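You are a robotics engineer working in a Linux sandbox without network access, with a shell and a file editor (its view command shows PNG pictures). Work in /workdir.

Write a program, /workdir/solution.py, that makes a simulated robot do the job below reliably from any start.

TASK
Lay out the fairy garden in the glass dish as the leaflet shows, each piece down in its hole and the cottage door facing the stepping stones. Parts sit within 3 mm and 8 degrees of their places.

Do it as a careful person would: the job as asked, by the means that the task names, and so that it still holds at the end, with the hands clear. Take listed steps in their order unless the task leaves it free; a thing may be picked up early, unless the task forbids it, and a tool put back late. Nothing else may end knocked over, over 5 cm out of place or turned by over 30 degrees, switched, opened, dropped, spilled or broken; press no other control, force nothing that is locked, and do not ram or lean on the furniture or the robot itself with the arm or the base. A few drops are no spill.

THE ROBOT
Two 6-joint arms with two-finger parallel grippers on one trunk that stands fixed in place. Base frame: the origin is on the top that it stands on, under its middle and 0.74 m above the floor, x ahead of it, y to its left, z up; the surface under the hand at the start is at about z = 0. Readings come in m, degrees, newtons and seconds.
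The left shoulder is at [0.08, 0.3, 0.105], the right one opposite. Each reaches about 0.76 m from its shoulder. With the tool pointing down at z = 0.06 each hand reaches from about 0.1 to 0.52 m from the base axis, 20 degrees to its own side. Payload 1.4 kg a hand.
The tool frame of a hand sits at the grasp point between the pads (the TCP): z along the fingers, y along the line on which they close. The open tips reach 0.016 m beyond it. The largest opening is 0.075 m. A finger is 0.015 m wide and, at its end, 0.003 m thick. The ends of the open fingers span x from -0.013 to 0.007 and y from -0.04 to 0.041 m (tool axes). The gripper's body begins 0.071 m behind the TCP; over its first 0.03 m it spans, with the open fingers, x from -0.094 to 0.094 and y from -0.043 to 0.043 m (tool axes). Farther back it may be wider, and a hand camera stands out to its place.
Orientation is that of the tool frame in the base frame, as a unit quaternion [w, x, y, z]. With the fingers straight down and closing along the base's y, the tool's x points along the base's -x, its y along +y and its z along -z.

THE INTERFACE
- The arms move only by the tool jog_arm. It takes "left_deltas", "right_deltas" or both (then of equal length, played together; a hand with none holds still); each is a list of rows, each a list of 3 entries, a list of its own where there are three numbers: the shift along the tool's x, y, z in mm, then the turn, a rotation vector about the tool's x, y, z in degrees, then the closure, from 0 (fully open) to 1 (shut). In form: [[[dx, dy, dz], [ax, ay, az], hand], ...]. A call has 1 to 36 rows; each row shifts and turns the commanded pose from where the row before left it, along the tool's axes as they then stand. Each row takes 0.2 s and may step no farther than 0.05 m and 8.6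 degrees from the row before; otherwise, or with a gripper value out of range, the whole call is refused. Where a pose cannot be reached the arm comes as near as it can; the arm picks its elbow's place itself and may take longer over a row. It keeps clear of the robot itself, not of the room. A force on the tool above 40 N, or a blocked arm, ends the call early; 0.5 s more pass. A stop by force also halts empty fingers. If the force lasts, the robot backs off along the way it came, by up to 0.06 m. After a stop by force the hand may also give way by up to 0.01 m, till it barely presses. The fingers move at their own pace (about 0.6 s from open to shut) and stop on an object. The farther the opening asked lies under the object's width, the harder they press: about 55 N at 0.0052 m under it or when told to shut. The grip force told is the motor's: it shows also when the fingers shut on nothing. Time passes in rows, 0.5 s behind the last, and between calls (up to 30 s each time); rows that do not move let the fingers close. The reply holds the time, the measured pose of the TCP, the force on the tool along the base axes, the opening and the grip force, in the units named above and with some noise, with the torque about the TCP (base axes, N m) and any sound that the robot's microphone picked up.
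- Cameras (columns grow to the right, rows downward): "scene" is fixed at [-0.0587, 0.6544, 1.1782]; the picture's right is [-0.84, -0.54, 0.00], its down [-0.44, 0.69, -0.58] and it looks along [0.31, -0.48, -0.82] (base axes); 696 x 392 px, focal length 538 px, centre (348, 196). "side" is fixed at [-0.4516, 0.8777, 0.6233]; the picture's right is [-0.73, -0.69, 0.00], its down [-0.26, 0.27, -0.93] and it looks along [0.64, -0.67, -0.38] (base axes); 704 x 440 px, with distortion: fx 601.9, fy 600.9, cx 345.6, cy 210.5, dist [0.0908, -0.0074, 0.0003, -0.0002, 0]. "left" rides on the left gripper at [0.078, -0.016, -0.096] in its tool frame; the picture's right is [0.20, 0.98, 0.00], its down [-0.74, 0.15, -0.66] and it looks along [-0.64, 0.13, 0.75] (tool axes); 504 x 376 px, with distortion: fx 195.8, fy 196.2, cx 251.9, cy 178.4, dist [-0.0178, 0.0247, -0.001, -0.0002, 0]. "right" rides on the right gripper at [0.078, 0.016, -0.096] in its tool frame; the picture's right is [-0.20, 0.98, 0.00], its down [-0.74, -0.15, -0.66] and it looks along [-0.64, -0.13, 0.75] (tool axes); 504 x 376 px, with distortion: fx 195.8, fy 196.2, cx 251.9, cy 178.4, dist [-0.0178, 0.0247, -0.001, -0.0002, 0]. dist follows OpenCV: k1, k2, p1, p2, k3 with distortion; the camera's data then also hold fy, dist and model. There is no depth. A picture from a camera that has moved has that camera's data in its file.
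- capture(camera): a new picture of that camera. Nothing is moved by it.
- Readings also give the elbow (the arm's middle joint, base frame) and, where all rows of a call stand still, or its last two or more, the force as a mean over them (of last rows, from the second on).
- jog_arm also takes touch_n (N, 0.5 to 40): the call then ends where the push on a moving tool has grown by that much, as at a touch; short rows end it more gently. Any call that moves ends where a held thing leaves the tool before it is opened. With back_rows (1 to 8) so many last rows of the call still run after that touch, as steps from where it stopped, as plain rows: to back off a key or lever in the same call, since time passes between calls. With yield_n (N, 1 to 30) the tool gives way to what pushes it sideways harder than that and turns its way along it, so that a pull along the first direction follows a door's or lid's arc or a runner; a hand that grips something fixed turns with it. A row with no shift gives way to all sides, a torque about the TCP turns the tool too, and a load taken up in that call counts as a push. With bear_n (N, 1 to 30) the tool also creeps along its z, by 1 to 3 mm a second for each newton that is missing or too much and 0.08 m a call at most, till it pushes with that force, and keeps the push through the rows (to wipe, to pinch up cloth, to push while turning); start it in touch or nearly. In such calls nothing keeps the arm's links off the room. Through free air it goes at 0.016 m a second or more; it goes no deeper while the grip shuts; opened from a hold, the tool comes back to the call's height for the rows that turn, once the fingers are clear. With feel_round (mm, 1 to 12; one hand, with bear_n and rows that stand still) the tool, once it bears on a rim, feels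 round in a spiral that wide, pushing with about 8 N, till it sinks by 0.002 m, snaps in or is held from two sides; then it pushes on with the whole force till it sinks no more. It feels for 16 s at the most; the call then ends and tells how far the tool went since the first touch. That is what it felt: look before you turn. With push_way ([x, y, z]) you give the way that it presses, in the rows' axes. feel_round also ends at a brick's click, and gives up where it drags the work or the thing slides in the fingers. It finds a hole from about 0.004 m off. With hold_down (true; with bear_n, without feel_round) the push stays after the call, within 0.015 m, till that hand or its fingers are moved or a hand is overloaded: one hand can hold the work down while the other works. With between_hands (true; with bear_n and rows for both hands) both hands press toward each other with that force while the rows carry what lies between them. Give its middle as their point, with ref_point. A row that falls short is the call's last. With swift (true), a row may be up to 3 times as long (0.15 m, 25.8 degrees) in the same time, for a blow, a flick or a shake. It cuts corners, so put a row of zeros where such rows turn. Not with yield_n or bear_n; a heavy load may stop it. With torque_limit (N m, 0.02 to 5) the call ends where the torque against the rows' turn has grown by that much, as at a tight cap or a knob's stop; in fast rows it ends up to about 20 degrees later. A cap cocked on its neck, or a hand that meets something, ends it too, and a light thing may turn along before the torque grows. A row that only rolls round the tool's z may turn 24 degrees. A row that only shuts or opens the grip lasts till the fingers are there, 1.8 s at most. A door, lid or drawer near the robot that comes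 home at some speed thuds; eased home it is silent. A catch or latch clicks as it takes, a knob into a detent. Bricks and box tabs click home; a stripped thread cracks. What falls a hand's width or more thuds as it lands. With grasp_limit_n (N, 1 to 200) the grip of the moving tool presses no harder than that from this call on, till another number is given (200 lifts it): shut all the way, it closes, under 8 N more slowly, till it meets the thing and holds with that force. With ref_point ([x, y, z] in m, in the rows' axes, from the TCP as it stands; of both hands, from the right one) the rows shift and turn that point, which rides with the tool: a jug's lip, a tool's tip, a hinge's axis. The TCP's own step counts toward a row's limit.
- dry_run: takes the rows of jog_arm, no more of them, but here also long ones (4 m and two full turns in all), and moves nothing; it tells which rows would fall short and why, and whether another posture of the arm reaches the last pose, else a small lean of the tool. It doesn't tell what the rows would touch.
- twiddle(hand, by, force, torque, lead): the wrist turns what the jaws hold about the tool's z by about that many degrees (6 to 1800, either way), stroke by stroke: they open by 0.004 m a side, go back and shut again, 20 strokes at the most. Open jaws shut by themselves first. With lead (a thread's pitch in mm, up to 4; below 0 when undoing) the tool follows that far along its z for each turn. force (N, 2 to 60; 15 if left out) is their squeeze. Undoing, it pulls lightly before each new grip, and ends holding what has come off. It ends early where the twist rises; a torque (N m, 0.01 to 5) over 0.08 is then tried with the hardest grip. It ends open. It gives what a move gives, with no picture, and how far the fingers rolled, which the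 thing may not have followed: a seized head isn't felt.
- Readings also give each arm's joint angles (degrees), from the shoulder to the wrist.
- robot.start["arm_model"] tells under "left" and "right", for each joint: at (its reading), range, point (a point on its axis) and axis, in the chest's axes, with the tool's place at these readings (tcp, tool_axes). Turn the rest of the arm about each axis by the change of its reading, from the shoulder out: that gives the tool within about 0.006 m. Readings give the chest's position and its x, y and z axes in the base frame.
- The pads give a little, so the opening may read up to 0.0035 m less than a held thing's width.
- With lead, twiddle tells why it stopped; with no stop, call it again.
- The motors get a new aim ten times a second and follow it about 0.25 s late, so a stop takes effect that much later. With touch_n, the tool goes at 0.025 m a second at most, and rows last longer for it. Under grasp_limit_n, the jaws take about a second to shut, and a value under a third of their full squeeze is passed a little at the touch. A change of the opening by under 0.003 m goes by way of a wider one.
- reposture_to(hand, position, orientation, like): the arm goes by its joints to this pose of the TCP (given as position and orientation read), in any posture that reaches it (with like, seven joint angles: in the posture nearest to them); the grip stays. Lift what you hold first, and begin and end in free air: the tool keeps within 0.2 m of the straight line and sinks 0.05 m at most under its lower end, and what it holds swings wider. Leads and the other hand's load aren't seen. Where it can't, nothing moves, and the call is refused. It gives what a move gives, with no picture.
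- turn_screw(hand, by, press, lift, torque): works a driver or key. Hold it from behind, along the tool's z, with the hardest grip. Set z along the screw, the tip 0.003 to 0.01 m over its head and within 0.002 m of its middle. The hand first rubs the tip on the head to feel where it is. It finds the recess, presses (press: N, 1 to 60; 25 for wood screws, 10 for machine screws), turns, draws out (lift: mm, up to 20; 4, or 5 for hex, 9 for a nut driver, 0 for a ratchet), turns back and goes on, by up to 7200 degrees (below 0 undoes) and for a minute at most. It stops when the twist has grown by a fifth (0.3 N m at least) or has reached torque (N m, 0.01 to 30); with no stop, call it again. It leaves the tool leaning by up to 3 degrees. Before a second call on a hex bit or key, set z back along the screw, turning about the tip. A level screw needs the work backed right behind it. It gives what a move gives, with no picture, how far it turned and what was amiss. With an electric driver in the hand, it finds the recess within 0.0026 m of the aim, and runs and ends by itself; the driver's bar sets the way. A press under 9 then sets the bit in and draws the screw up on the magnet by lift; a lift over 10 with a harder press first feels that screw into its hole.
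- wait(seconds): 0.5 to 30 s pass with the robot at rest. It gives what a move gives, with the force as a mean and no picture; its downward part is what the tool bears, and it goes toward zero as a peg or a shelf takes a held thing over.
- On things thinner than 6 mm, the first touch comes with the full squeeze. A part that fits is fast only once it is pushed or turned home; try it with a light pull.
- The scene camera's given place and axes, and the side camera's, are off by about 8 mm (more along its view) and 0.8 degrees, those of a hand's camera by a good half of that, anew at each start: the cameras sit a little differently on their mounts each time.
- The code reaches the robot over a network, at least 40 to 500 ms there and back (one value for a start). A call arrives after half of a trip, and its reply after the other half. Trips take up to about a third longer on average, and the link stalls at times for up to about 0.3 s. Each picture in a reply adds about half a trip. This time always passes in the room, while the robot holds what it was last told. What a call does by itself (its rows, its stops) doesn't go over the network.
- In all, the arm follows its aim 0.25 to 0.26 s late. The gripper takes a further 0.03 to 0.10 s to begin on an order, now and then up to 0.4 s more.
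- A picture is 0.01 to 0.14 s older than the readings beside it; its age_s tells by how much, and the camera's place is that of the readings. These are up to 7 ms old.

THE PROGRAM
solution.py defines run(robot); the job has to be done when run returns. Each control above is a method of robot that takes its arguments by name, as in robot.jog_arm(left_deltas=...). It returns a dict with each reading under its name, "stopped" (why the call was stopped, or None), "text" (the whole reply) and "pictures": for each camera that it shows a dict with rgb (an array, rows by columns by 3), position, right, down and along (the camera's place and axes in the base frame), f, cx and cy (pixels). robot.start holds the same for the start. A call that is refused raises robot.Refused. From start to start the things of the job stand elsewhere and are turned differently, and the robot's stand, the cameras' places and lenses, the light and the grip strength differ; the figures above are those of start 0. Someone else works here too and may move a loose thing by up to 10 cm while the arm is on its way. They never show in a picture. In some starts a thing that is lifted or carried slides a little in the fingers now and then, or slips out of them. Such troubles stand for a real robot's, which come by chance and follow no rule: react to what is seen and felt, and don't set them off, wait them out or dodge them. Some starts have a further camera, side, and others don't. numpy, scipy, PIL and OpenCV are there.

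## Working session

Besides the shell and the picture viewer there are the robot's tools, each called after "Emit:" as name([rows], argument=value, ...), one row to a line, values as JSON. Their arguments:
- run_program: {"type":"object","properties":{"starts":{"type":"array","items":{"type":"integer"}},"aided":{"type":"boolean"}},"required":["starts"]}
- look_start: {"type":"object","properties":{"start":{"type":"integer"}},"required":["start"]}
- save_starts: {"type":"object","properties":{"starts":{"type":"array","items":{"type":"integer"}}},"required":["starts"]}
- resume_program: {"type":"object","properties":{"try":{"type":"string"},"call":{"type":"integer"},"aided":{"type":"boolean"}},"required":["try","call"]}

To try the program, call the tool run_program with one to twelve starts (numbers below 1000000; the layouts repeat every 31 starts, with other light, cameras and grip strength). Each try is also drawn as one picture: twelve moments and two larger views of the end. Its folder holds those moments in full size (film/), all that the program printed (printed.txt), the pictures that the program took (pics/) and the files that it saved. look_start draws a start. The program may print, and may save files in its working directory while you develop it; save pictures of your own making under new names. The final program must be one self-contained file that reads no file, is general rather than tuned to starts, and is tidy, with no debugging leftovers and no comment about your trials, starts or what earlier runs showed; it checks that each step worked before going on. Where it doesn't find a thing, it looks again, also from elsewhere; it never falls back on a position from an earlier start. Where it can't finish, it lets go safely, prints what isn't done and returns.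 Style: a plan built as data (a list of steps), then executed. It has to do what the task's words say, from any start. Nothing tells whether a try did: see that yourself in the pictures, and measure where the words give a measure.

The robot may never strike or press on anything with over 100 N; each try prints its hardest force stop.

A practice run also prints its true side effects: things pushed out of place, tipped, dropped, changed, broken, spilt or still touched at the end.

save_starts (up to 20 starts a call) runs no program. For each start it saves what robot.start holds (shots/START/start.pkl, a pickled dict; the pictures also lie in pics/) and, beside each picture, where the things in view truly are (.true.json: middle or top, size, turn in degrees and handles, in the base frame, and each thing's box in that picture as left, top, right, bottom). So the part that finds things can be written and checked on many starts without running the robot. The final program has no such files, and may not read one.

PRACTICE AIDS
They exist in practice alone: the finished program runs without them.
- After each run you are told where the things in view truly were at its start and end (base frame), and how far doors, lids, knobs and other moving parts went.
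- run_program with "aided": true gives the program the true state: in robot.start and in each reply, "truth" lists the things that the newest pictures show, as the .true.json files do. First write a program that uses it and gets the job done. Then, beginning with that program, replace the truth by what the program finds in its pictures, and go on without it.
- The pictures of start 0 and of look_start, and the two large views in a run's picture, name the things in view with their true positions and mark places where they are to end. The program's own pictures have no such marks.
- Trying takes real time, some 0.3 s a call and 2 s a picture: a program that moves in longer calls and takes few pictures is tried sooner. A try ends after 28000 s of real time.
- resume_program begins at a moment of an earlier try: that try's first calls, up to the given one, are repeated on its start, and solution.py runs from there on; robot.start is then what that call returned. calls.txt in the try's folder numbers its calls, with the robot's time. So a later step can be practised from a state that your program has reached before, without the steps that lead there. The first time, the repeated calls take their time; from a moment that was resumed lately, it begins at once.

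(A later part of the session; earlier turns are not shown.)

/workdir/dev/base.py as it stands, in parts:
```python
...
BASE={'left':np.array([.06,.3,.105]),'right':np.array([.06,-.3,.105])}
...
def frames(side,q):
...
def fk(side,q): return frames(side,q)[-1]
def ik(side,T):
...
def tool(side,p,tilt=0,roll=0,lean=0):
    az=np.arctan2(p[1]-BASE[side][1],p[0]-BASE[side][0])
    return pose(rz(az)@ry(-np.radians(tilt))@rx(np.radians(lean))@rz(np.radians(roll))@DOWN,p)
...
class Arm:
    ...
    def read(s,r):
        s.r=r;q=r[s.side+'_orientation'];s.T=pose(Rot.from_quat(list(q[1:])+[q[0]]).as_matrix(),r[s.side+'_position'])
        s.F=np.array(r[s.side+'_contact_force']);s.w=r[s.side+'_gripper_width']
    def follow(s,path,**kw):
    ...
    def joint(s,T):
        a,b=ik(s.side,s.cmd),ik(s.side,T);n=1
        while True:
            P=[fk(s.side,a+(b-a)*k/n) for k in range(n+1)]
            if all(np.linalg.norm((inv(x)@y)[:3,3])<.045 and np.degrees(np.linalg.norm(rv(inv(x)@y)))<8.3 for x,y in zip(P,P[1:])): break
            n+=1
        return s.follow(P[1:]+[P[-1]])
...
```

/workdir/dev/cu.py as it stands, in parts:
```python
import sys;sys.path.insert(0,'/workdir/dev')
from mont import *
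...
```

Emit:
run_program(starts=[16], aided=true)

```text
start 16: the program ran to its end; ended at 394 s after 315 calls; force stops 0; side effects: none; picture: runs/008_start16/film.png
truly, at the start (base frame, m): planting dish middle [0.316, -0.006, 0.028], turned -91.0 degrees; stepping stone middle [0.238, 0.3, 0.008], turned 79.0 degrees; stepping stone middle [0.503, 0.277, 0.008], turned -144.0 degrees; toy pond middle [0.322, 0.187, 0.008], turned 72.0 degrees; moss plug middle [0.318, 0.254, 0.018], turned 83.0 degrees; toy cottage middle [0.142, -0.092, 0.021], turned -83.0 degrees; button fern middle [0.399, 0.297, 0.041], turned 32.0 degrees; button fern middle [0.195, 0.193, 0.041], turned 114.0 degrees; red toadstool middle [0.406, 0.226, 0.023], turned -127.0 degrees; red toadstool middle [0.194, -0.19, 0.023], turned -62.0 degrees; yellow toadstool middle [0.3, -0.344, 0.023], turned -177.0 degrees; picket fence middle [0.421, -0.335, 0.03], turned 3.0 degrees; picket fence middle [0.423, -0.37, 0.03], turned 3.0 degrees; cottage roof middle [0.206, -0.347, 0.021], turned 117.0 degrees; chimney pot middle [0.151, -0.422, 0.01], turned -79.0 degrees; ornament holder middle [0.418, -0.285, 0.01], turned -87.0 degrees
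truly, at the end (base frame, m): planting dish middle [0.316, -0.006, 0.028], turned -91.0 degrees; stepping stone middle [0.238, 0.3, 0.008], turned 79.0 degrees; stepping stone middle [0.503, 0.277, 0.008], turned -144.0 degrees; toy pond middle [0.322, 0.187, 0.008], turned 72.0 degrees; moss plug middle [0.318, 0.254, 0.018], turned 83.0 degrees; toy cottage middle [0.142, -0.092, 0.021], turned -83.0 degrees; button fern middle [0.399, 0.297, 0.041], turned 32.0 degrees; button fern middle [0.195, 0.193, 0.041], turned 114.0 degrees; red toadstool middle [0.406, 0.226, 0.023], turned -127.0 degrees; red toadstool middle [0.194, -0.19, 0.023], turned -62.0 degrees; yellow toadstool middle [0.24, -0.292, 0.01], turned -140.0 degrees; picket fence middle [0.421, -0.335, 0.03], turned 3.0 degrees; picket fence middle [0.423, -0.37, 0.03], turned 3.0 degrees; cottage roof middle [0.206, -0.347, 0.021], turned 117.0 degrees; chimney pot middle [0.151, -0.422, 0.01], turned -79.0 degrees; ornament holder middle [0.418, -0.285, 0.01], turned -87.0 degrees
```

```bash
cd /workdir; R=$(ls -d runs/*|tail -1); cat $R/out.txt | tr -s ' ' | tr -d ','; python3 -c "
import numpy as np
r=np.degrees(np.load('$R/rec.npy'))
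for j in (0,1):
  u=abs(r[:,j]);m=r[:,j+2]*np.where(r[:,j]<0,-1,1)
  for lo,hi in((-1,.01),(.2,.4),(.4,.5),(.5,.6),(.6,.7),(.7,2)):
    k=(u>lo)&(u<=hi);print(j,lo,k.sum(),m[k].mean().round(2),m[k].std().round(2))
"
```

```text
r 0.26 [1.5 2.0 1.5 1.5 1.3 0.5 0.3] [-0.2 0. -0.1][-0.2 -0. -3. ] [ 0. 0.5 0.2 -0.1 0. 0.1]
r 0.45 [2.3 3.0 2.0 1.6 1.5 1.5 1.0 0.1] [ 0. -0.1 0.1][-0.6 -1.6 -2.5] [-0.1 0.1 0.3 0.1 0.1 -0. ]
r 0.46 [2.6 3.2 3.3 2.9 2.2 1.4 1.0 0.7 1.4 0.9 0.6 0.6 0.5 0.6] [ 0. -0.1 -0.2][ 0.2 0.4 -1.2] [ 0. 0. 0.2 -0.3 0. 0. ]
r 0.19 [0.8 1.8 1.0 1.3 1.4 1.3 0.7 1.0 1.2 0.6 1.9 1.1 0.5 0.3] [-0.1 0. 0. ][-0.8 1.3 -4. ] [ 0.4 1. 0.2 -0.2 0.1 0.4]
r 0.34 [1.5 2.3 1.8 1.0 1.1 0.9 1.0 1.0 0.7 0.7 0.1] [-0.1 0. 0. ][-0.5 -0.2 -3.8] [ 0. 0.4 0.4 -0.3 0. 0. ]
r 0.22 [2.0 3.1 2.5 2.2 2.0 1.9 1.3 0.0] [ 0.2 -0.2 0. ][-0.8 0.1 -3.6] [-0. 0.9 0.1 0. 0. 0. ]
r 0.3 [2.1 2.8 1.8 1.1 0.5 0.9 1.5 1.7 1.8 1.9 1.6 1.8 1.3 0.5] [ 0. -0.2 0. ][-0.2 -0.7 -2.4] [-0.1 0.3 0.2 -0.2 -0.1 -0.1]
r 0.38 [0.8 0.5 0.6 0.5 0.5 0.6 0.5 0.9 0.6 1.6 2.7 2.1 2.2 2.2] [0. 0. 0.][-1.9 -0.8 -4.3] [ 0. 0.2 0.7 -0.2 -0. 0. ]
r 0.4 [2.8 2.2 3.4 3.5 2.6 1.6 1.8 1.0 1.2 1.7 3.2 1.5 0.7 0.9] [0.2 0.3 0. ][-2.1 1.4 -3.7] [ 0.1 0. 0.8 -0.3 -0. 0.1]
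r 0.45 [3.1 3.0 3.1 4.0 3.8 2.1 1.1 1.1 2.3 1.1 0.6 1.4 0.5 1.6] [ 0. -0.1 0. ][-0.7 -0.4 -1.3] [-0.1 0. 0.2 -0. -0.1 -0. ]
r 0.28 [3.2 2.6 1.7 3.2 2.1 2.5 1.6 0.9 0.8 0.3] [ 0.3 -0.1 -0.1][-1.6 0.5 -4.2] [ 0.2 0.6 0.3 -0. -0. 0. ]
r 0.45 [1.9 2.4 1.6 2.3 1.5 1.3 0.7 1.3 0.7 1.9 1.9 0.9 1.7 2.3] [ 0. 0. -0.1][-1.6 -0.3 -4.3] [ 0. 0.1 0.8 -0.3 0. 0. ]
r 0.43 [2.3 1.8 0.8 0.1] [0. 0. 0.][-1.3 0.8 -3. ] [ 0.1 -0. 0.7 -0.3 0.1 -0.1]
r 0.2 [2.7 3.3 2.8 2.0 1.7 1.5 1.0 0.2] [ 0.2 -0. -0.1][-0.8 -0.5 -3.8] [-0.1 0.8 0.3 -0.1 -0.1 -0.1]
r 0.42 [5.2 4.3 3.5 1.7 2.1 1.3 0.8 1.1 1.3 1.0 0.7 1.6 1.3 3.0] [0.1 0. 0. ][-0.8 -0.4 -1.4] [-0.1 -0.1 0.5 -0.3 -0.1 -0.1]
r 0.24 [4.5 5.4 3.5 2.4 2.4 2.0 0.7 0.6 0.2] [0.2 0.1 0. ][-0.3 0.3 -4. ] [ 0.1 0.9 0.2 -0.1 -0. -0. ]
r 0.38 [4.1 3.2 1.5 0.7 0.2] [-0.1 0.3 -0.1][-1.9 1.1 -3.2] [ 0.2 0.1 0.6 -0.1 0.1 0.1]
r 0.21 [5.2 6.0 3.3 2.7 1.1 1.0 0.4] [ 0.4 -0.3 0. ][ 0.3 -0. -3.5] [-0.1 0.8 0.2 -0.3 -0.1 -0. ]
r 0.47 [1.2 2.2 2.0 2.8 3.8 3.7 3.6 4.0 4.8 3.4 2.7 1.8 0.8 0.3] [-0.1 0.3 -0.3][ 0.3 0.1 -1.2] [ 0. 0. 0.2 -0.3 0. 0. ]
r 0.48 [6.3 5.5 4.2 3.9 2.0 1.6 0.8 1.0 0.7 0.5 0.5 1.8 3.7 4.1] [-0.1 -0.8 -0.2][-1.7 -0.6 -2.6] [0. 0. 0.4 0. 0. 0. ]
r 0.33 [3.5 3.6 3.4 1.7 2.5 1.6 1.2 0.3] [-0.1 -0.2 -0. ][-0.7 -0.6 -1.8] [-0.1 0. 0.4 -0.2 -0.1 -0. ]
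r 0.4 [4.7 5.0 5.4 3.9 2.0 1.9 2.4 1.2 1.9 1.2 0.6 0.5 1.1 2.1] [0. 0. 0.][-1.2 -0.1 -2.8] [-0. 0.1 0.4 -0.2 -0.1 -0. ]
0 -1 24 0.08 0.13
0 0.2 22 0.03 0.13
0 0.4 13 -0.05 0.15
0 0.5 15 0.03 0.19
0 0.6 24 0.02 0.2
0 0.7 106 0.11 0.18
1 -1 46 0.0 0.13
1 0.2 24 -0.01 0.16
1 0.4 24 0.04 0.15
1 0.5 30 0.11 0.13
1 0.6 32 0.12 0.17
1 0.7 48 0.19 0.18
```

```bash
cd /workdir; cat > solution.py <<'E'
import sys; sys.path.insert(0,'/workdir/dev')
from base import *
def run(robot):
    sys.stdout=open('out.txt','w',buffering=1)
    rng=np.random.default_rng(0)
    h='right';a=Arm(robot,h);rec=[]
    T=tool(h,BASE[h]+[.33,0.05,.02],10,20);q=Rot.from_matrix(T[:3,:3]).as_quat()
    a.read(robot.reposture_to(hand=h,position=T[:3,3].tolist(),orientation=[q[3],q[0],q[1],q[2]]));a.cmd=T
    q0=ik(h,T)
    def go(ds,tag):
        a.follow([fk(h,q0+np.radians(d)) for d in ds]);rec.append((tag,a.cmd.copy(),a.T.copy(),a.F,np.array(a.r[h+'_moment'])))
    z=np.zeros(6)
    def dither(tag): go([np.array([1,1,-1,1,1,1])*(-1)**k*(1.6-.1*k) for k in range(16)]+[z],tag)
    for k in range(3): go([z],'still')
    dither('d');go([z],'still')
    for j in range(6):
        for d in (.3,.6,.9,1.2,1.5,1.5,1.5,.9,.3,0,-.3,-.6,0): go([np.eye(6)[j]*d],'j%d'%j)
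    dither('d');go([z],'still')
    for k in range(40):
        u=np.r_[0,0,0,rng.uniform(0,1.5,2),0];go([u,u,z],'pulse')
    dither('d');go([z],'still')
    for k in range(60): go([rng.normal(0,.8,6)],'rand')
    dither('d');go([z],'still')
    for k in range(40): go([rng.normal(0,.05,6)],'tiny')
    dither('d');go([z],'still')
    for k in range(10):
        a.joint(tool(h,BASE[h]+[rng.uniform(.2,.3),rng.uniform(-.1,.2),.05],20,rng.uniform(-90,90)))
        a.joint(tool(h,BASE[h]+[rng.uniform(.2,.3),rng.uniform(-.1,.2),.05],20,rng.uniform(-90,90)));a.joint(T);dither('d')
    pickle.dump(rec,open('rec.pkl','wb'))
E
```

```text
(no output)
```

Emit:
run_program(starts=[16], aided=true)

```text
start 16: the program ran to its end; ended at 328 s after 272 calls; force stops 0; side effects: none; picture: runs/009_start16/film.png
truly, at the start (base frame, m): planting dish middle [0.316, -0.006, 0.028], turned -91.0 degrees; stepping stone middle [0.238, 0.3, 0.008], turned 79.0 degrees; stepping stone middle [0.503, 0.277, 0.008], turned -144.0 degrees; toy pond middle [0.322, 0.187, 0.008], turned 72.0 degrees; moss plug middle [0.318, 0.254, 0.018], turned 83.0 degrees; toy cottage middle [0.142, -0.092, 0.021], turned -83.0 degrees; button fern middle [0.399, 0.297, 0.041], turned 32.0 degrees; button fern middle [0.195, 0.193, 0.041], turned 114.0 degrees; red toadstool middle [0.406, 0.226, 0.023], turned -127.0 degrees; red toadstool middle [0.194, -0.19, 0.023], turned -62.0 degrees; yellow toadstool middle [0.3, -0.344, 0.023], turned -177.0 degrees; picket fence middle [0.421, -0.335, 0.03], turned 3.0 degrees; picket fence middle [0.423, -0.37, 0.03], turned 3.0 degrees; cottage roof middle [0.206, -0.347, 0.021], turned 117.0 degrees; chimney pot middle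 [0.151, -0.422, 0.01], turned -79.0 degrees; ornament holder middle [0.418, -0.285, 0.01], turned -87.0 degrees
truly, at the end (base frame, m): planting dish middle [0.316, -0.006, 0.028], turned -91.0 degrees; stepping stone middle [0.238, 0.3, 0.008], turned 79.0 degrees; stepping stone middle [0.503, 0.277, 0.008], turned -144.0 degrees; toy pond middle [0.322, 0.187, 0.008], turned 72.0 degrees; moss plug middle [0.318, 0.254, 0.018], turned 83.0 degrees; toy cottage middle [0.142, -0.092, 0.021], turned -83.0 degrees; button fern middle [0.399, 0.297, 0.041], turned 32.0 degrees; button fern middle [0.195, 0.193, 0.041], turned 114.0 degrees; red toadstool middle [0.406, 0.226, 0.023], turned -127.0 degrees; red toadstool middle [0.194, -0.19, 0.023], turned -62.0 degrees; yellow toadstool middle [0.3, -0.344, 0.023], turned -177.0 degrees; picket fence middle [0.421, -0.335, 0.03], turned 3.0 degrees; picket fence middle [0.423, -0.37, 0.03], turned 3.0 degrees; cottage roof middle [0.206, -0.347, 0.021], turned 117.0 degrees; chimney pot middle [0.151, -0.422, 0.01], turned -79.0 degrees; ornament holder middle [0.418, -0.285, 0.01], turned -87.0 degrees
```

```bash
cd /workdir; R=$(ls -d runs/*|tail -1); cd dev; cat > fr2.py <<'E'
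from base import *
import sys
rec=pickle.load(open('/workdir/'+sys.argv[1]+'/rec.pkl','rb'));h='right';AX=[2,1,1,1,0,2]
qc=np.degrees([ik(h,r[1]) for r in rec]);q=np.degrees([ik(h,r[2]) for r in rec]);tau=[]
for r in rec:
    F=frames(h,ik(h,r[2]));tau.append([(np.cross(F[-1][:3,3]-F[j][:3,3],r[3])+r[4])@F[j][:3,AX[j]] for j in range(6)])
tau=np.array(tau);im=np.full((1080,1500,3),255,np.uint8)
k=np.array([r[0]=='rand' for r in rec])
for j in range(6):
    K,b=np.polyfit((qc-q)[k,j],tau[k,j],1);print(j,K*57.3,b/K,np.std(tau[k,j]/K-(qc-q)[k,j]))
    m=qc[0,j]
    for y,c in ((qc[:,j]-m,(0,0,0)),(q[:,j]-m,(255,0,0)),(q[:,j]+tau[:,j]/K-qc[:,j],(0,0,255))):
        cv2.polylines(im,[np.c_[np.arange(len(y))*6,100+j*180-y*55].astype(np.int32)],False,c,1,cv2.LINE_AA)
cv2.imwrite('/workdir/tmp/a.png',im)
print((q-qc)[[r[0]=='d' for r in rec]].round(2))
E
python3 fr2.py $R
```

```text
0 -19.97303078536735 0.012649431597872017 0.5426302368586454
1 -2.755147819107324 -2.0593654591168273 8.403342768450063
2 -71.37987505105325 0.2240207537289317 0.5080631749766377
3 -4.129709470541438 0.35005430784237723 7.986691127609175
4 -4.073979486524613 -0.07237156797290968 1.5044536309805814
5 -1.5063939878110288 0.014306460144708396 2.33661754937477
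[[-0.02  0.14  0.08  0.08  0.06 -0.01]
 [-0.07  0.02  0.02  0.27  0.05 -0.03]
 [-0.23  0.16  0.14  0.02 -0.09 -0.18]
 [-0.14  0.15 -0.03  0.31 -0.09 -0.34]
 [-0.1  -0.23  0.48  0.18 -0.06 -0.06]
 [-0.31  0.   -0.    0.44 -0.1  -0.25]
 [-0.02  0.18  0.03  0.1   0.06 -0.02]
 [-0.03 -0.34  0.23  0.2  -0.07  0.02]
 [-0.07  0.18  0.33  0.04 -0.08 -0.38]
 [ 0.06  0.16 -0.07  0.34 -0.04  0.11]
 [-0.04 -0.19  0.15  0.45  0.18  0.1 ]
 [-0.09 -0.19  0.28  0.22  0.05 -0.05]
 [ 0.05 -0.16 -0.04  0.39  0.16 -0.18]
 [ 0.07  0.15 -0.32  0.36  0.06 -0.03]
 [ 0.   -0.07 -0.13  0.62  0.18  0.03]]
```

View /workdir/tmp/a.png

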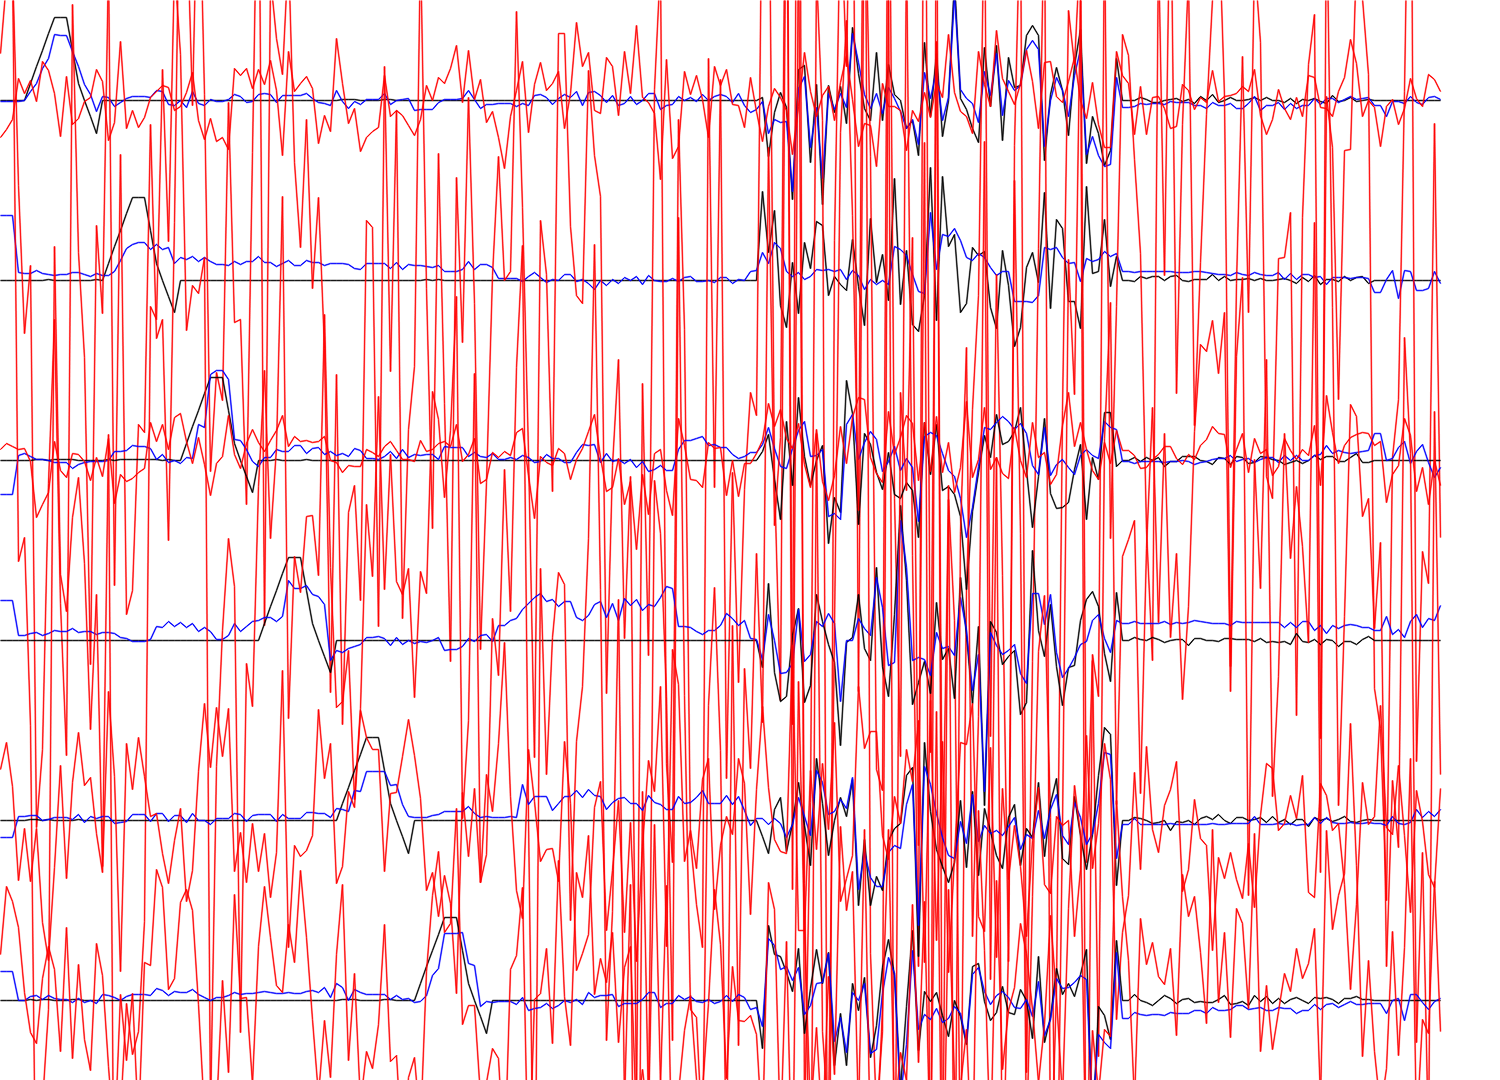

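```bash
cd /workdir; ls; ls dev runs; cat dev/base.py
```

```text
dev
pics
runs
shots
solution.py
start0
tmp
dev:
__pycache__
ba.py
ba2.py
ba3.py
base.py
cu.py
fr.py
fr2.py
k0.py
kc.py
kc2.py
kc3.py
kin.py
mont.py
truth.py
vis.py

runs:
003_start0
004_start16
004_start2
004_start33
005_start33
005_start5
005_start7
006_start33
007_start16
008_start16
009_start16
import numpy as np, cv2, pickle
from scipy.spatial.transform import Rotation as Rot
np.set_printoptions(precision=4,suppress=True,linewidth=170)
BASE={'left':np.array([.06,.3,.105]),'right':np.array([.06,-.3,.105])}
L1,L2,BEND=.264,np.hypot(.245,.06),np.arctan2(.06,.245)
LO=np.radians([-148,-88,2,-88,-88,-118]);HI=np.radians([148,118,175,88,88,118])
def rx(a): c,s=np.cos(a),np.sin(a); return np.array([[1,0,0],[0,c,-s],[0,s,c]])
def ry(a): c,s=np.cos(a),np.sin(a); return np.array([[c,0,s],[0,1,0],[-s,0,c]])
def rz(a): c,s=np.cos(a),np.sin(a); return np.array([[c,-s,0],[s,c,0],[0,0,1]])
def pose(R=np.eye(3),p=(0,0,0)):
    T=np.eye(4);T[:3,:3]=R;T[:3,3]=p;return T
inv=np.linalg.inv
DOWN=np.diag([-1.,1,-1])
def frames(side,q):
    F=[pose(rz(q[0]),BASE[side])]
    F.append(F[-1]@pose(ry(q[1]),(.02,0,0)))
    F.append(F[-1]@pose(ry(q[2]),(0,0,.264)))
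    F.append(F[-1]@pose(ry(q[3]),(-.06,0,.245)))
    F.append(F[-1]@pose(rx(q[4]),(0,0,.074)))
    F.append(F[-1]@pose(rz(q[5])))
    F.append(F[-1]@pose(p=(.044,0,.1663)))
    return F
def fk(side,q): return frames(side,q)[-1]
def ik(side,T):
    R=T[:3,:3];w=T[:3,3]-R@[.044,0,.1663]-BASE[side]
    q0=np.arctan2(w[1],w[0]);A=rz(-q0)@R;z=A[:,2]
    q4=-np.arcsin(np.clip(z[1],-1,1));p=np.arctan2(z[0],z[2])%(2*np.pi)
    B=rx(-q4)@ry(-p)@A;q5=np.arctan2(B[1,0],B[0,0])
    u=np.hypot(w[0],w[1])-.02-.074*np.sin(p);v=w[2]-.074*np.cos(p)
    c=(u*u+v*v-L1*L1-L2*L2)/(2*L1*L2)
    if abs(c)>1: return None
    e=np.arccos(c);q1=np.arctan2(u,v)-np.arctan2(L2*np.sin(e),L1+L2*np.cos(e));q2=e+BEND
    return np.array([q0,q1,q2,p-q1-q2,q4,q5])
def reach(side,T,m=1.5):
    q=ik(side,T);m=np.radians(m)
    return q is not None and (q>LO+m).all() and (q<HI-m).all()
def tool(side,p,tilt=0,roll=0,lean=0):
    az=np.arctan2(p[1]-BASE[side][1],p[0]-BASE[side][0])
    return pose(rz(az)@ry(-np.radians(tilt))@rx(np.radians(lean))@rz(np.radians(roll))@DOWN,p)
def rv(R): return Rot.from_matrix(R[:3,:3]).as_rotvec()
def Rv(v): return Rot.from_rotvec(v).as_matrix()
class Arm:
    def __init__(s,robot,side):
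        s.robot=robot;s.side=side;s.grip=0.;s.read(robot.start);s.cmd=s.T.copy();s.log=[]
    def read(s,r):
        s.r=r;q=r[s.side+'_orientation'];s.T=pose(Rot.from_quat(list(q[1:])+[q[0]]).as_matrix(),r[s.side+'_position'])
        s.F=np.array(r[s.side+'_contact_force']);s.w=r[s.side+'_gripper_width']
    def follow(s,path,**kw):
        for i in range(0,len(path),36):
            rows=[];c=s.cmd
            for T in path[i:i+36]:
                D=inv(c)@T;rows.append([(D[:3,3]*1000).tolist(),np.degrees(rv(D)).tolist(),s.grip]);c=T
            r=s.robot.jog_arm(**{s.side+'_deltas':rows},**kw);s.read(r);s.cmd=c.copy()
            if r['stopped'] or 'bear_n' in kw:
                if r['stopped']: print('STOP',r['stopped'])
                s.cmd=s.T.copy();return r
        return r
    def line(s,T,step=.03,**kw):
        D=inv(s.cmd)@T;v=rv(D);n=int(max(np.linalg.norm(D[:3,3])/step,np.degrees(np.linalg.norm(v))/8))+1
        return s.follow([s.cmd@pose(Rv(v*k/n),D[:3,3]*k/n) for k in range(1,n+1)],**kw)
    def joint(s,T):
        a,b=ik(s.side,s.cmd),ik(s.side,T);n=1
        while True:
            P=[fk(s.side,a+(b-a)*k/n) for k in range(n+1)]
            if all(np.linalg.norm((inv(x)@y)[:3,3])<.045 and np.degrees(np.linalg.norm(rv(inv(x)@y)))<8.3 for x,y in zip(P,P[1:])): break
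            n+=1
        return s.follow(P[1:]+[P[-1]])
    def jaws(s,w,**kw):
        s.grip=float(np.clip(1-w/.075,0,1));return s.follow([s.cmd],**kw)
    def snap(s,tag='',cam=None):
        r=s.robot.capture(camera=cam or s.side);p=dict(r['pictures'][cam or s.side])
        p.update(side=s.side,cam=cam or s.side,tag=tag,T=s.T,cmd=s.cmd.copy(),F=s.F,w=s.w,truth=r.get('truth'),joints=s.r[s.side+'_joint angles'],M=s.r[s.side+'_moment'])
        s.log.append(p);return p
```

```bash
cd /workdir; cat dev/vis.py dev/mont.py dev/truth.py dev/ba.py; cat solution.py
```

```text
from base import *
def cam_T(p): return pose(np.array([p['right'],p['down'],p['along']]).T,p['position'])
def ortho_T(T):
    u,_,v=np.linalg.svd(T[:3,:3]);return pose(u@v,T[:3,3])
def xf(T,P): return np.asarray(P)@T[:3,:3].T+T[:3,3]
def proj(p,Pc):
    z=np.maximum(Pc[...,2],1e-3);x=np.clip(Pc[...,0]/z,-3,3);y=np.clip(Pc[...,1]/z,-3,3)
    k1,k2,p1,p2,k3=p.get('dist',np.zeros(5));r=x*x+y*y;g=1+r*(k1+r*(k2+r*k3))
    return np.stack([p['cx']+p['f']*(x*g+2*p1*x*y+p2*(r+2*x*x)),p['cy']+p.get('fy',p['f'])*(y*g+p1*(r+2*y*y)+2*p2*x*y)],-1)
def rays(p,uv):
    K=np.array([[p['f'],0,p['cx']],[0,p.get('fy',p['f']),p['cy']],[0,0,1]])
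    n=cv2.undistortPoints(np.asarray(uv,float).reshape(-1,1,2),K,np.array(p.get('dist',np.zeros(5)),float)).reshape(-1,2)
    return np.c_[n,np.ones(len(n))]
def ortho(p,Tco,xs,ys,z):
    X,Y=np.meshgrid(xs,ys);uv=proj(p,xf(Tco,np.stack([X,Y,X*0+z],-1))).astype(np.float32)
    return cv2.remap(p['rgb'],uv[...,0],uv[...,1],cv2.INTER_CUBIC)
def thing(p,name): return [t for t in p['truth'] if t['name']==name]
import cv2,sys,numpy as np
def mont(files,out,cols=2,scale=1.0,crop=None,labels=None):
    ims=[]
    for i,f in enumerate(files):
        im=cv2.imread(f) if isinstance(f,str) else f
        if im is None: continue
        if crop: im=im[crop[1]:crop[3],crop[0]:crop[2]]
        im=cv2.resize(im,None,fx=scale,fy=scale,interpolation=cv2.INTER_CUBIC if scale>1 else cv2.INTER_AREA)
        if labels: cv2.putText(im,str(labels[i]),(3,14),0,0.5,(0,255,255),1)
        ims.append(im)
    h=max(i.shape[0] for i in ims);w=max(i.shape[1] for i in ims)
    rows=(len(ims)+cols-1)//cols
    M=np.zeros((h*rows,w*cols,3),np.uint8)
    for k,im in enumerate(ims): M[k//cols*h:k//cols*h+im.shape[0],k%cols*w:k%cols*w+im.shape[1]]=im
    cv2.imwrite(out,M)
import json,glob
def truth(s):
    th=[]
    for f in sorted(glob.glob(f'/workdir/shots/{s}/pics/*.true.json')):
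        for t in json.load(open(f))['things']:
            if not any(u['name']==t['name'] and u['centre']==t['centre'] for u in th if 'centre' in u and 'centre' in t): th.append(t)
    return th
import sys;sys.path.insert(0,'/workdir/dev')
from vis import *
from mont import mont
from scipy.optimize import least_squares
from scipy.ndimage import map_coordinates,gaussian_filter1d
H=[[-95,50,17.5],[92,50,17.5],[-48,14,6],[46,18,6],[-44,-35,6],[4,0,12.8],[-1,-38,12.8],[-95,-25,19],[78,-24,23],[0,48,23,19],[-60,-73,27,3],[60,-73,27,3]]
def pts(H):
    P=[];N=[];I=[]
    for k,h in enumerate(H):
        if len(h)==3:
            a=np.linspace(0,2*np.pi,32,endpoint=False);n=np.c_[np.cos(a),np.sin(a)];p=n*h[2]
        else:
            t=np.linspace(-.85,.85,12);s=np.linspace(-.8,.8,8) if h[3]>8 else np.array([-.2,.2])
            p=np.r_[np.c_[t,t*0+1],np.c_[t,t*0-1],np.c_[s*0+1,s],np.c_[s*0-1,s]];n=np.trunc(p);p=p*h[2:]
        P.append(p+h[:2]);N.append(n);I+=[k]*len(p)
    P=np.vstack(P)/1000;N=np.vstack(N)
    return np.c_[P,0*P[:,0]],np.c_[N,0*N[:,0]],np.array(I)
def dT(x): return pose(Rv(x[:3]),x[3:6])
def brown(rgb):
    f=cv2.GaussianBlur(rgb.astype(np.float32),(0,0),1);return np.clip(((f[...,0]-f[...,2])/(f[...,0]+f[...,2]+30)-.08)/.1,0,1)
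def coarse(p,T):
    xs=np.arange(-.19,.19,.002);ys=np.arange(-.15,.15,.002)
    b=brown(ortho(p,T,xs,ys,0));best=(-9,)
    for a in np.radians(np.arange(-8,9,2)):
      for s in (.9,.95,1,1.05,1.1):
        X,Y=np.meshgrid(xs[20:-20],ys[20:-20]);U=(np.cos(a)*X+np.sin(a)*Y)*1000/s;V=(-np.sin(a)*X+np.cos(a)*Y)*1000/s
        t=((abs(U)<131)&(abs(V)<85)).astype(np.float32)-.5
        for h in H: t[(np.hypot(U-h[0],V-h[1])<h[2]) if len(h)==3 else (abs(U-h[0])<h[2])&(abs(V-h[1])<h[3])]=-2
        m=cv2.matchTemplate(b,t,cv2.TM_CCORR);_,v,_,l=cv2.minMaxLoc(m)
        if v>best[0]: best=(v,a,s,(np.array(l)-20)*.002)
    P=pts(H)[0];uv=proj(p,xf(T@pose(rz(best[1]),np.r_[best[3],0]),P*best[2]))
    ok=(uv>0).all(1)&(uv<[504,376]).all(1)
    return T@dT(least_squares(lambda x:(proj(p,xf(T@dT(x),P))-uv)[ok].ravel(),np.zeros(6)).x)
def edges(p,T,H,R):
    P,N,I=pts(H);uv=proj(p,xf(T,P));t=proj(p,xf(T,P+1e-4*np.cross([0,0,1],N)))-uv;n=np.c_[t[:,1],-t[:,0]];n/=np.linalg.norm(n,axis=1)[:,None]+1e-12
    n*=np.sign((n*(proj(p,xf(T,P+1e-4*N))-uv)).sum(1))[:,None]
    s=np.arange(-R-3,R+3.01,.25);Q=uv[:,None]+n[:,None]*s[None,:,None]
    g=map_coordinates(p['rgb']@[.3,.59,.11],[Q[...,1],Q[...,0]],order=1);d=gaussian_filter1d(g,3,axis=1,order=1)*4
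    k=d[:,12:-12].argmax(1)+12;r=np.arange(len(k));a,b,c=d[r,k-1],d[r,k],d[r,k+1]
    off=s[k]+.25*.5*(a-c)/np.minimum(a-2*b+c,-1e-6)
    br=map_coordinates(brown(p['rgb']),[Q[...,1],Q[...,0]],order=1)
    ok=(b>3)&(b>=a)&(b>=c)&(br[r,k+11]>.5)&(uv>6).all(1)&(uv<[498,370]).all(1)
    return ok,uv+n*off[:,None],n
def fit(p,T,H,Rs=(6,4,3,2,2)):
    P=pts(H)[0]
    for R in Rs:
        ok,e,n=edges(p,T,H,R)
        r=least_squares(lambda x:((proj(p,xf(T@dT(x),P))-e)*n).sum(1)[ok],np.zeros(6),loss='cauchy',f_scale=R/6,x_scale=[1,1,1,.1,.1,.1]);T=T@dT(r.x)
    return T,ok,e,n,np.median(abs(r.fun))
if __name__=='__main__':
    V=[]
    for run in sys.argv[1:]:
        for p in pickle.load(open(run+'/log.pkl','rb')):
            if p['tag']!='dish': continue
            t=thing(p,'planting dish')[0];D=pose(rz(np.radians(t['yaw'])),t['centre'][:2]+[.052])
            T,ok,e,n,m=fit(p,coarse(p,inv(ortho_T(cam_T(p)))@D),H)
            p.update(Tcd=T,D=D,run=run,fit=(ok,e,n));print(ok.sum(),round(m,2),end=' | ')
            if ok.sum()>150 and m<.6: V.append(p)
    def unpack(v):
        o=[];k=0
        for h in H: o.append(v[k:k+len(h)]);k+=len(h)
        return o
    for it in range(4):
        v0=np.concatenate(H)
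        def f(v):
            P=pts(unpack(v))[0]
            return np.concatenate([((proj(p,xf(p['Tcd'],P))-p['fit'][1])*p['fit'][2]).sum(1)[p['fit'][0]]+v[-1] for p in V])
        r=least_squares(f,np.r_[v0,0],loss='cauchy',f_scale=.3);H=unpack(r.x);print('\n',np.median(abs(r.fun)),r.x[-1])
        for p in V:
            T,ok,e,n,m=fit(p,p['Tcd'],H,(2,2));p.update(Tcd=T,fit=(ok,e,n),m=m)
    for h in H: print(h.round(2))
    pickle.dump(V,open('/workdir/tmp/V.pkl','wb'))
import sys; sys.path.insert(0,'/workdir/dev')
from base import *
def run(robot):
    sys.stdout=open('out.txt','w',buffering=1)
    rng=np.random.default_rng(0)
    h='right';a=Arm(robot,h);rec=[]
    T=tool(h,BASE[h]+[.33,0.05,.02],10,20);q=Rot.from_matrix(T[:3,:3]).as_quat()
    a.read(robot.reposture_to(hand=h,position=T[:3,3].tolist(),orientation=[q[3],q[0],q[1],q[2]]));a.cmd=T
    q0=ik(h,T)
    def go(ds,tag):
        a.follow([fk(h,q0+np.radians(d)) for d in ds]);rec.append((tag,a.cmd.copy(),a.T.copy(),a.F,np.array(a.r[h+'_moment'])))
    z=np.zeros(6)
    def dither(tag): go([np.array([1,1,-1,1,1,1])*(-1)**k*(1.6-.1*k) for k in range(16)]+[z],tag)
    for k in range(3): go([z],'still')
    dither('d');go([z],'still')
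    for j in range(6):
        for d in (.3,.6,.9,1.2,1.5,1.5,1.5,.9,.3,0,-.3,-.6,0): go([np.eye(6)[j]*d],'j%d'%j)
    dither('d');go([z],'still')
    for k in range(40):
        u=np.r_[0,0,0,rng.uniform(0,1.5,2),0];go([u,u,z],'pulse')
    dither('d');go([z],'still')
    for k in range(60): go([rng.normal(0,.8,6)],'rand')
    dither('d');go([z],'still')
    for k in range(40): go([rng.normal(0,.05,6)],'tiny')
    dither('d');go([z],'still')
    for k in range(10):
        a.joint(tool(h,BASE[h]+[rng.uniform(.2,.3),rng.uniform(-.1,.2),.05],20,rng.uniform(-90,90)))
        a.joint(tool(h,BASE[h]+[rng.uniform(.2,.3),rng.uniform(-.1,.2),.05],20,rng.uniform(-90,90)));a.joint(T);dither('d')
    pickle.dump(rec,open('rec.pkl','wb'))
```

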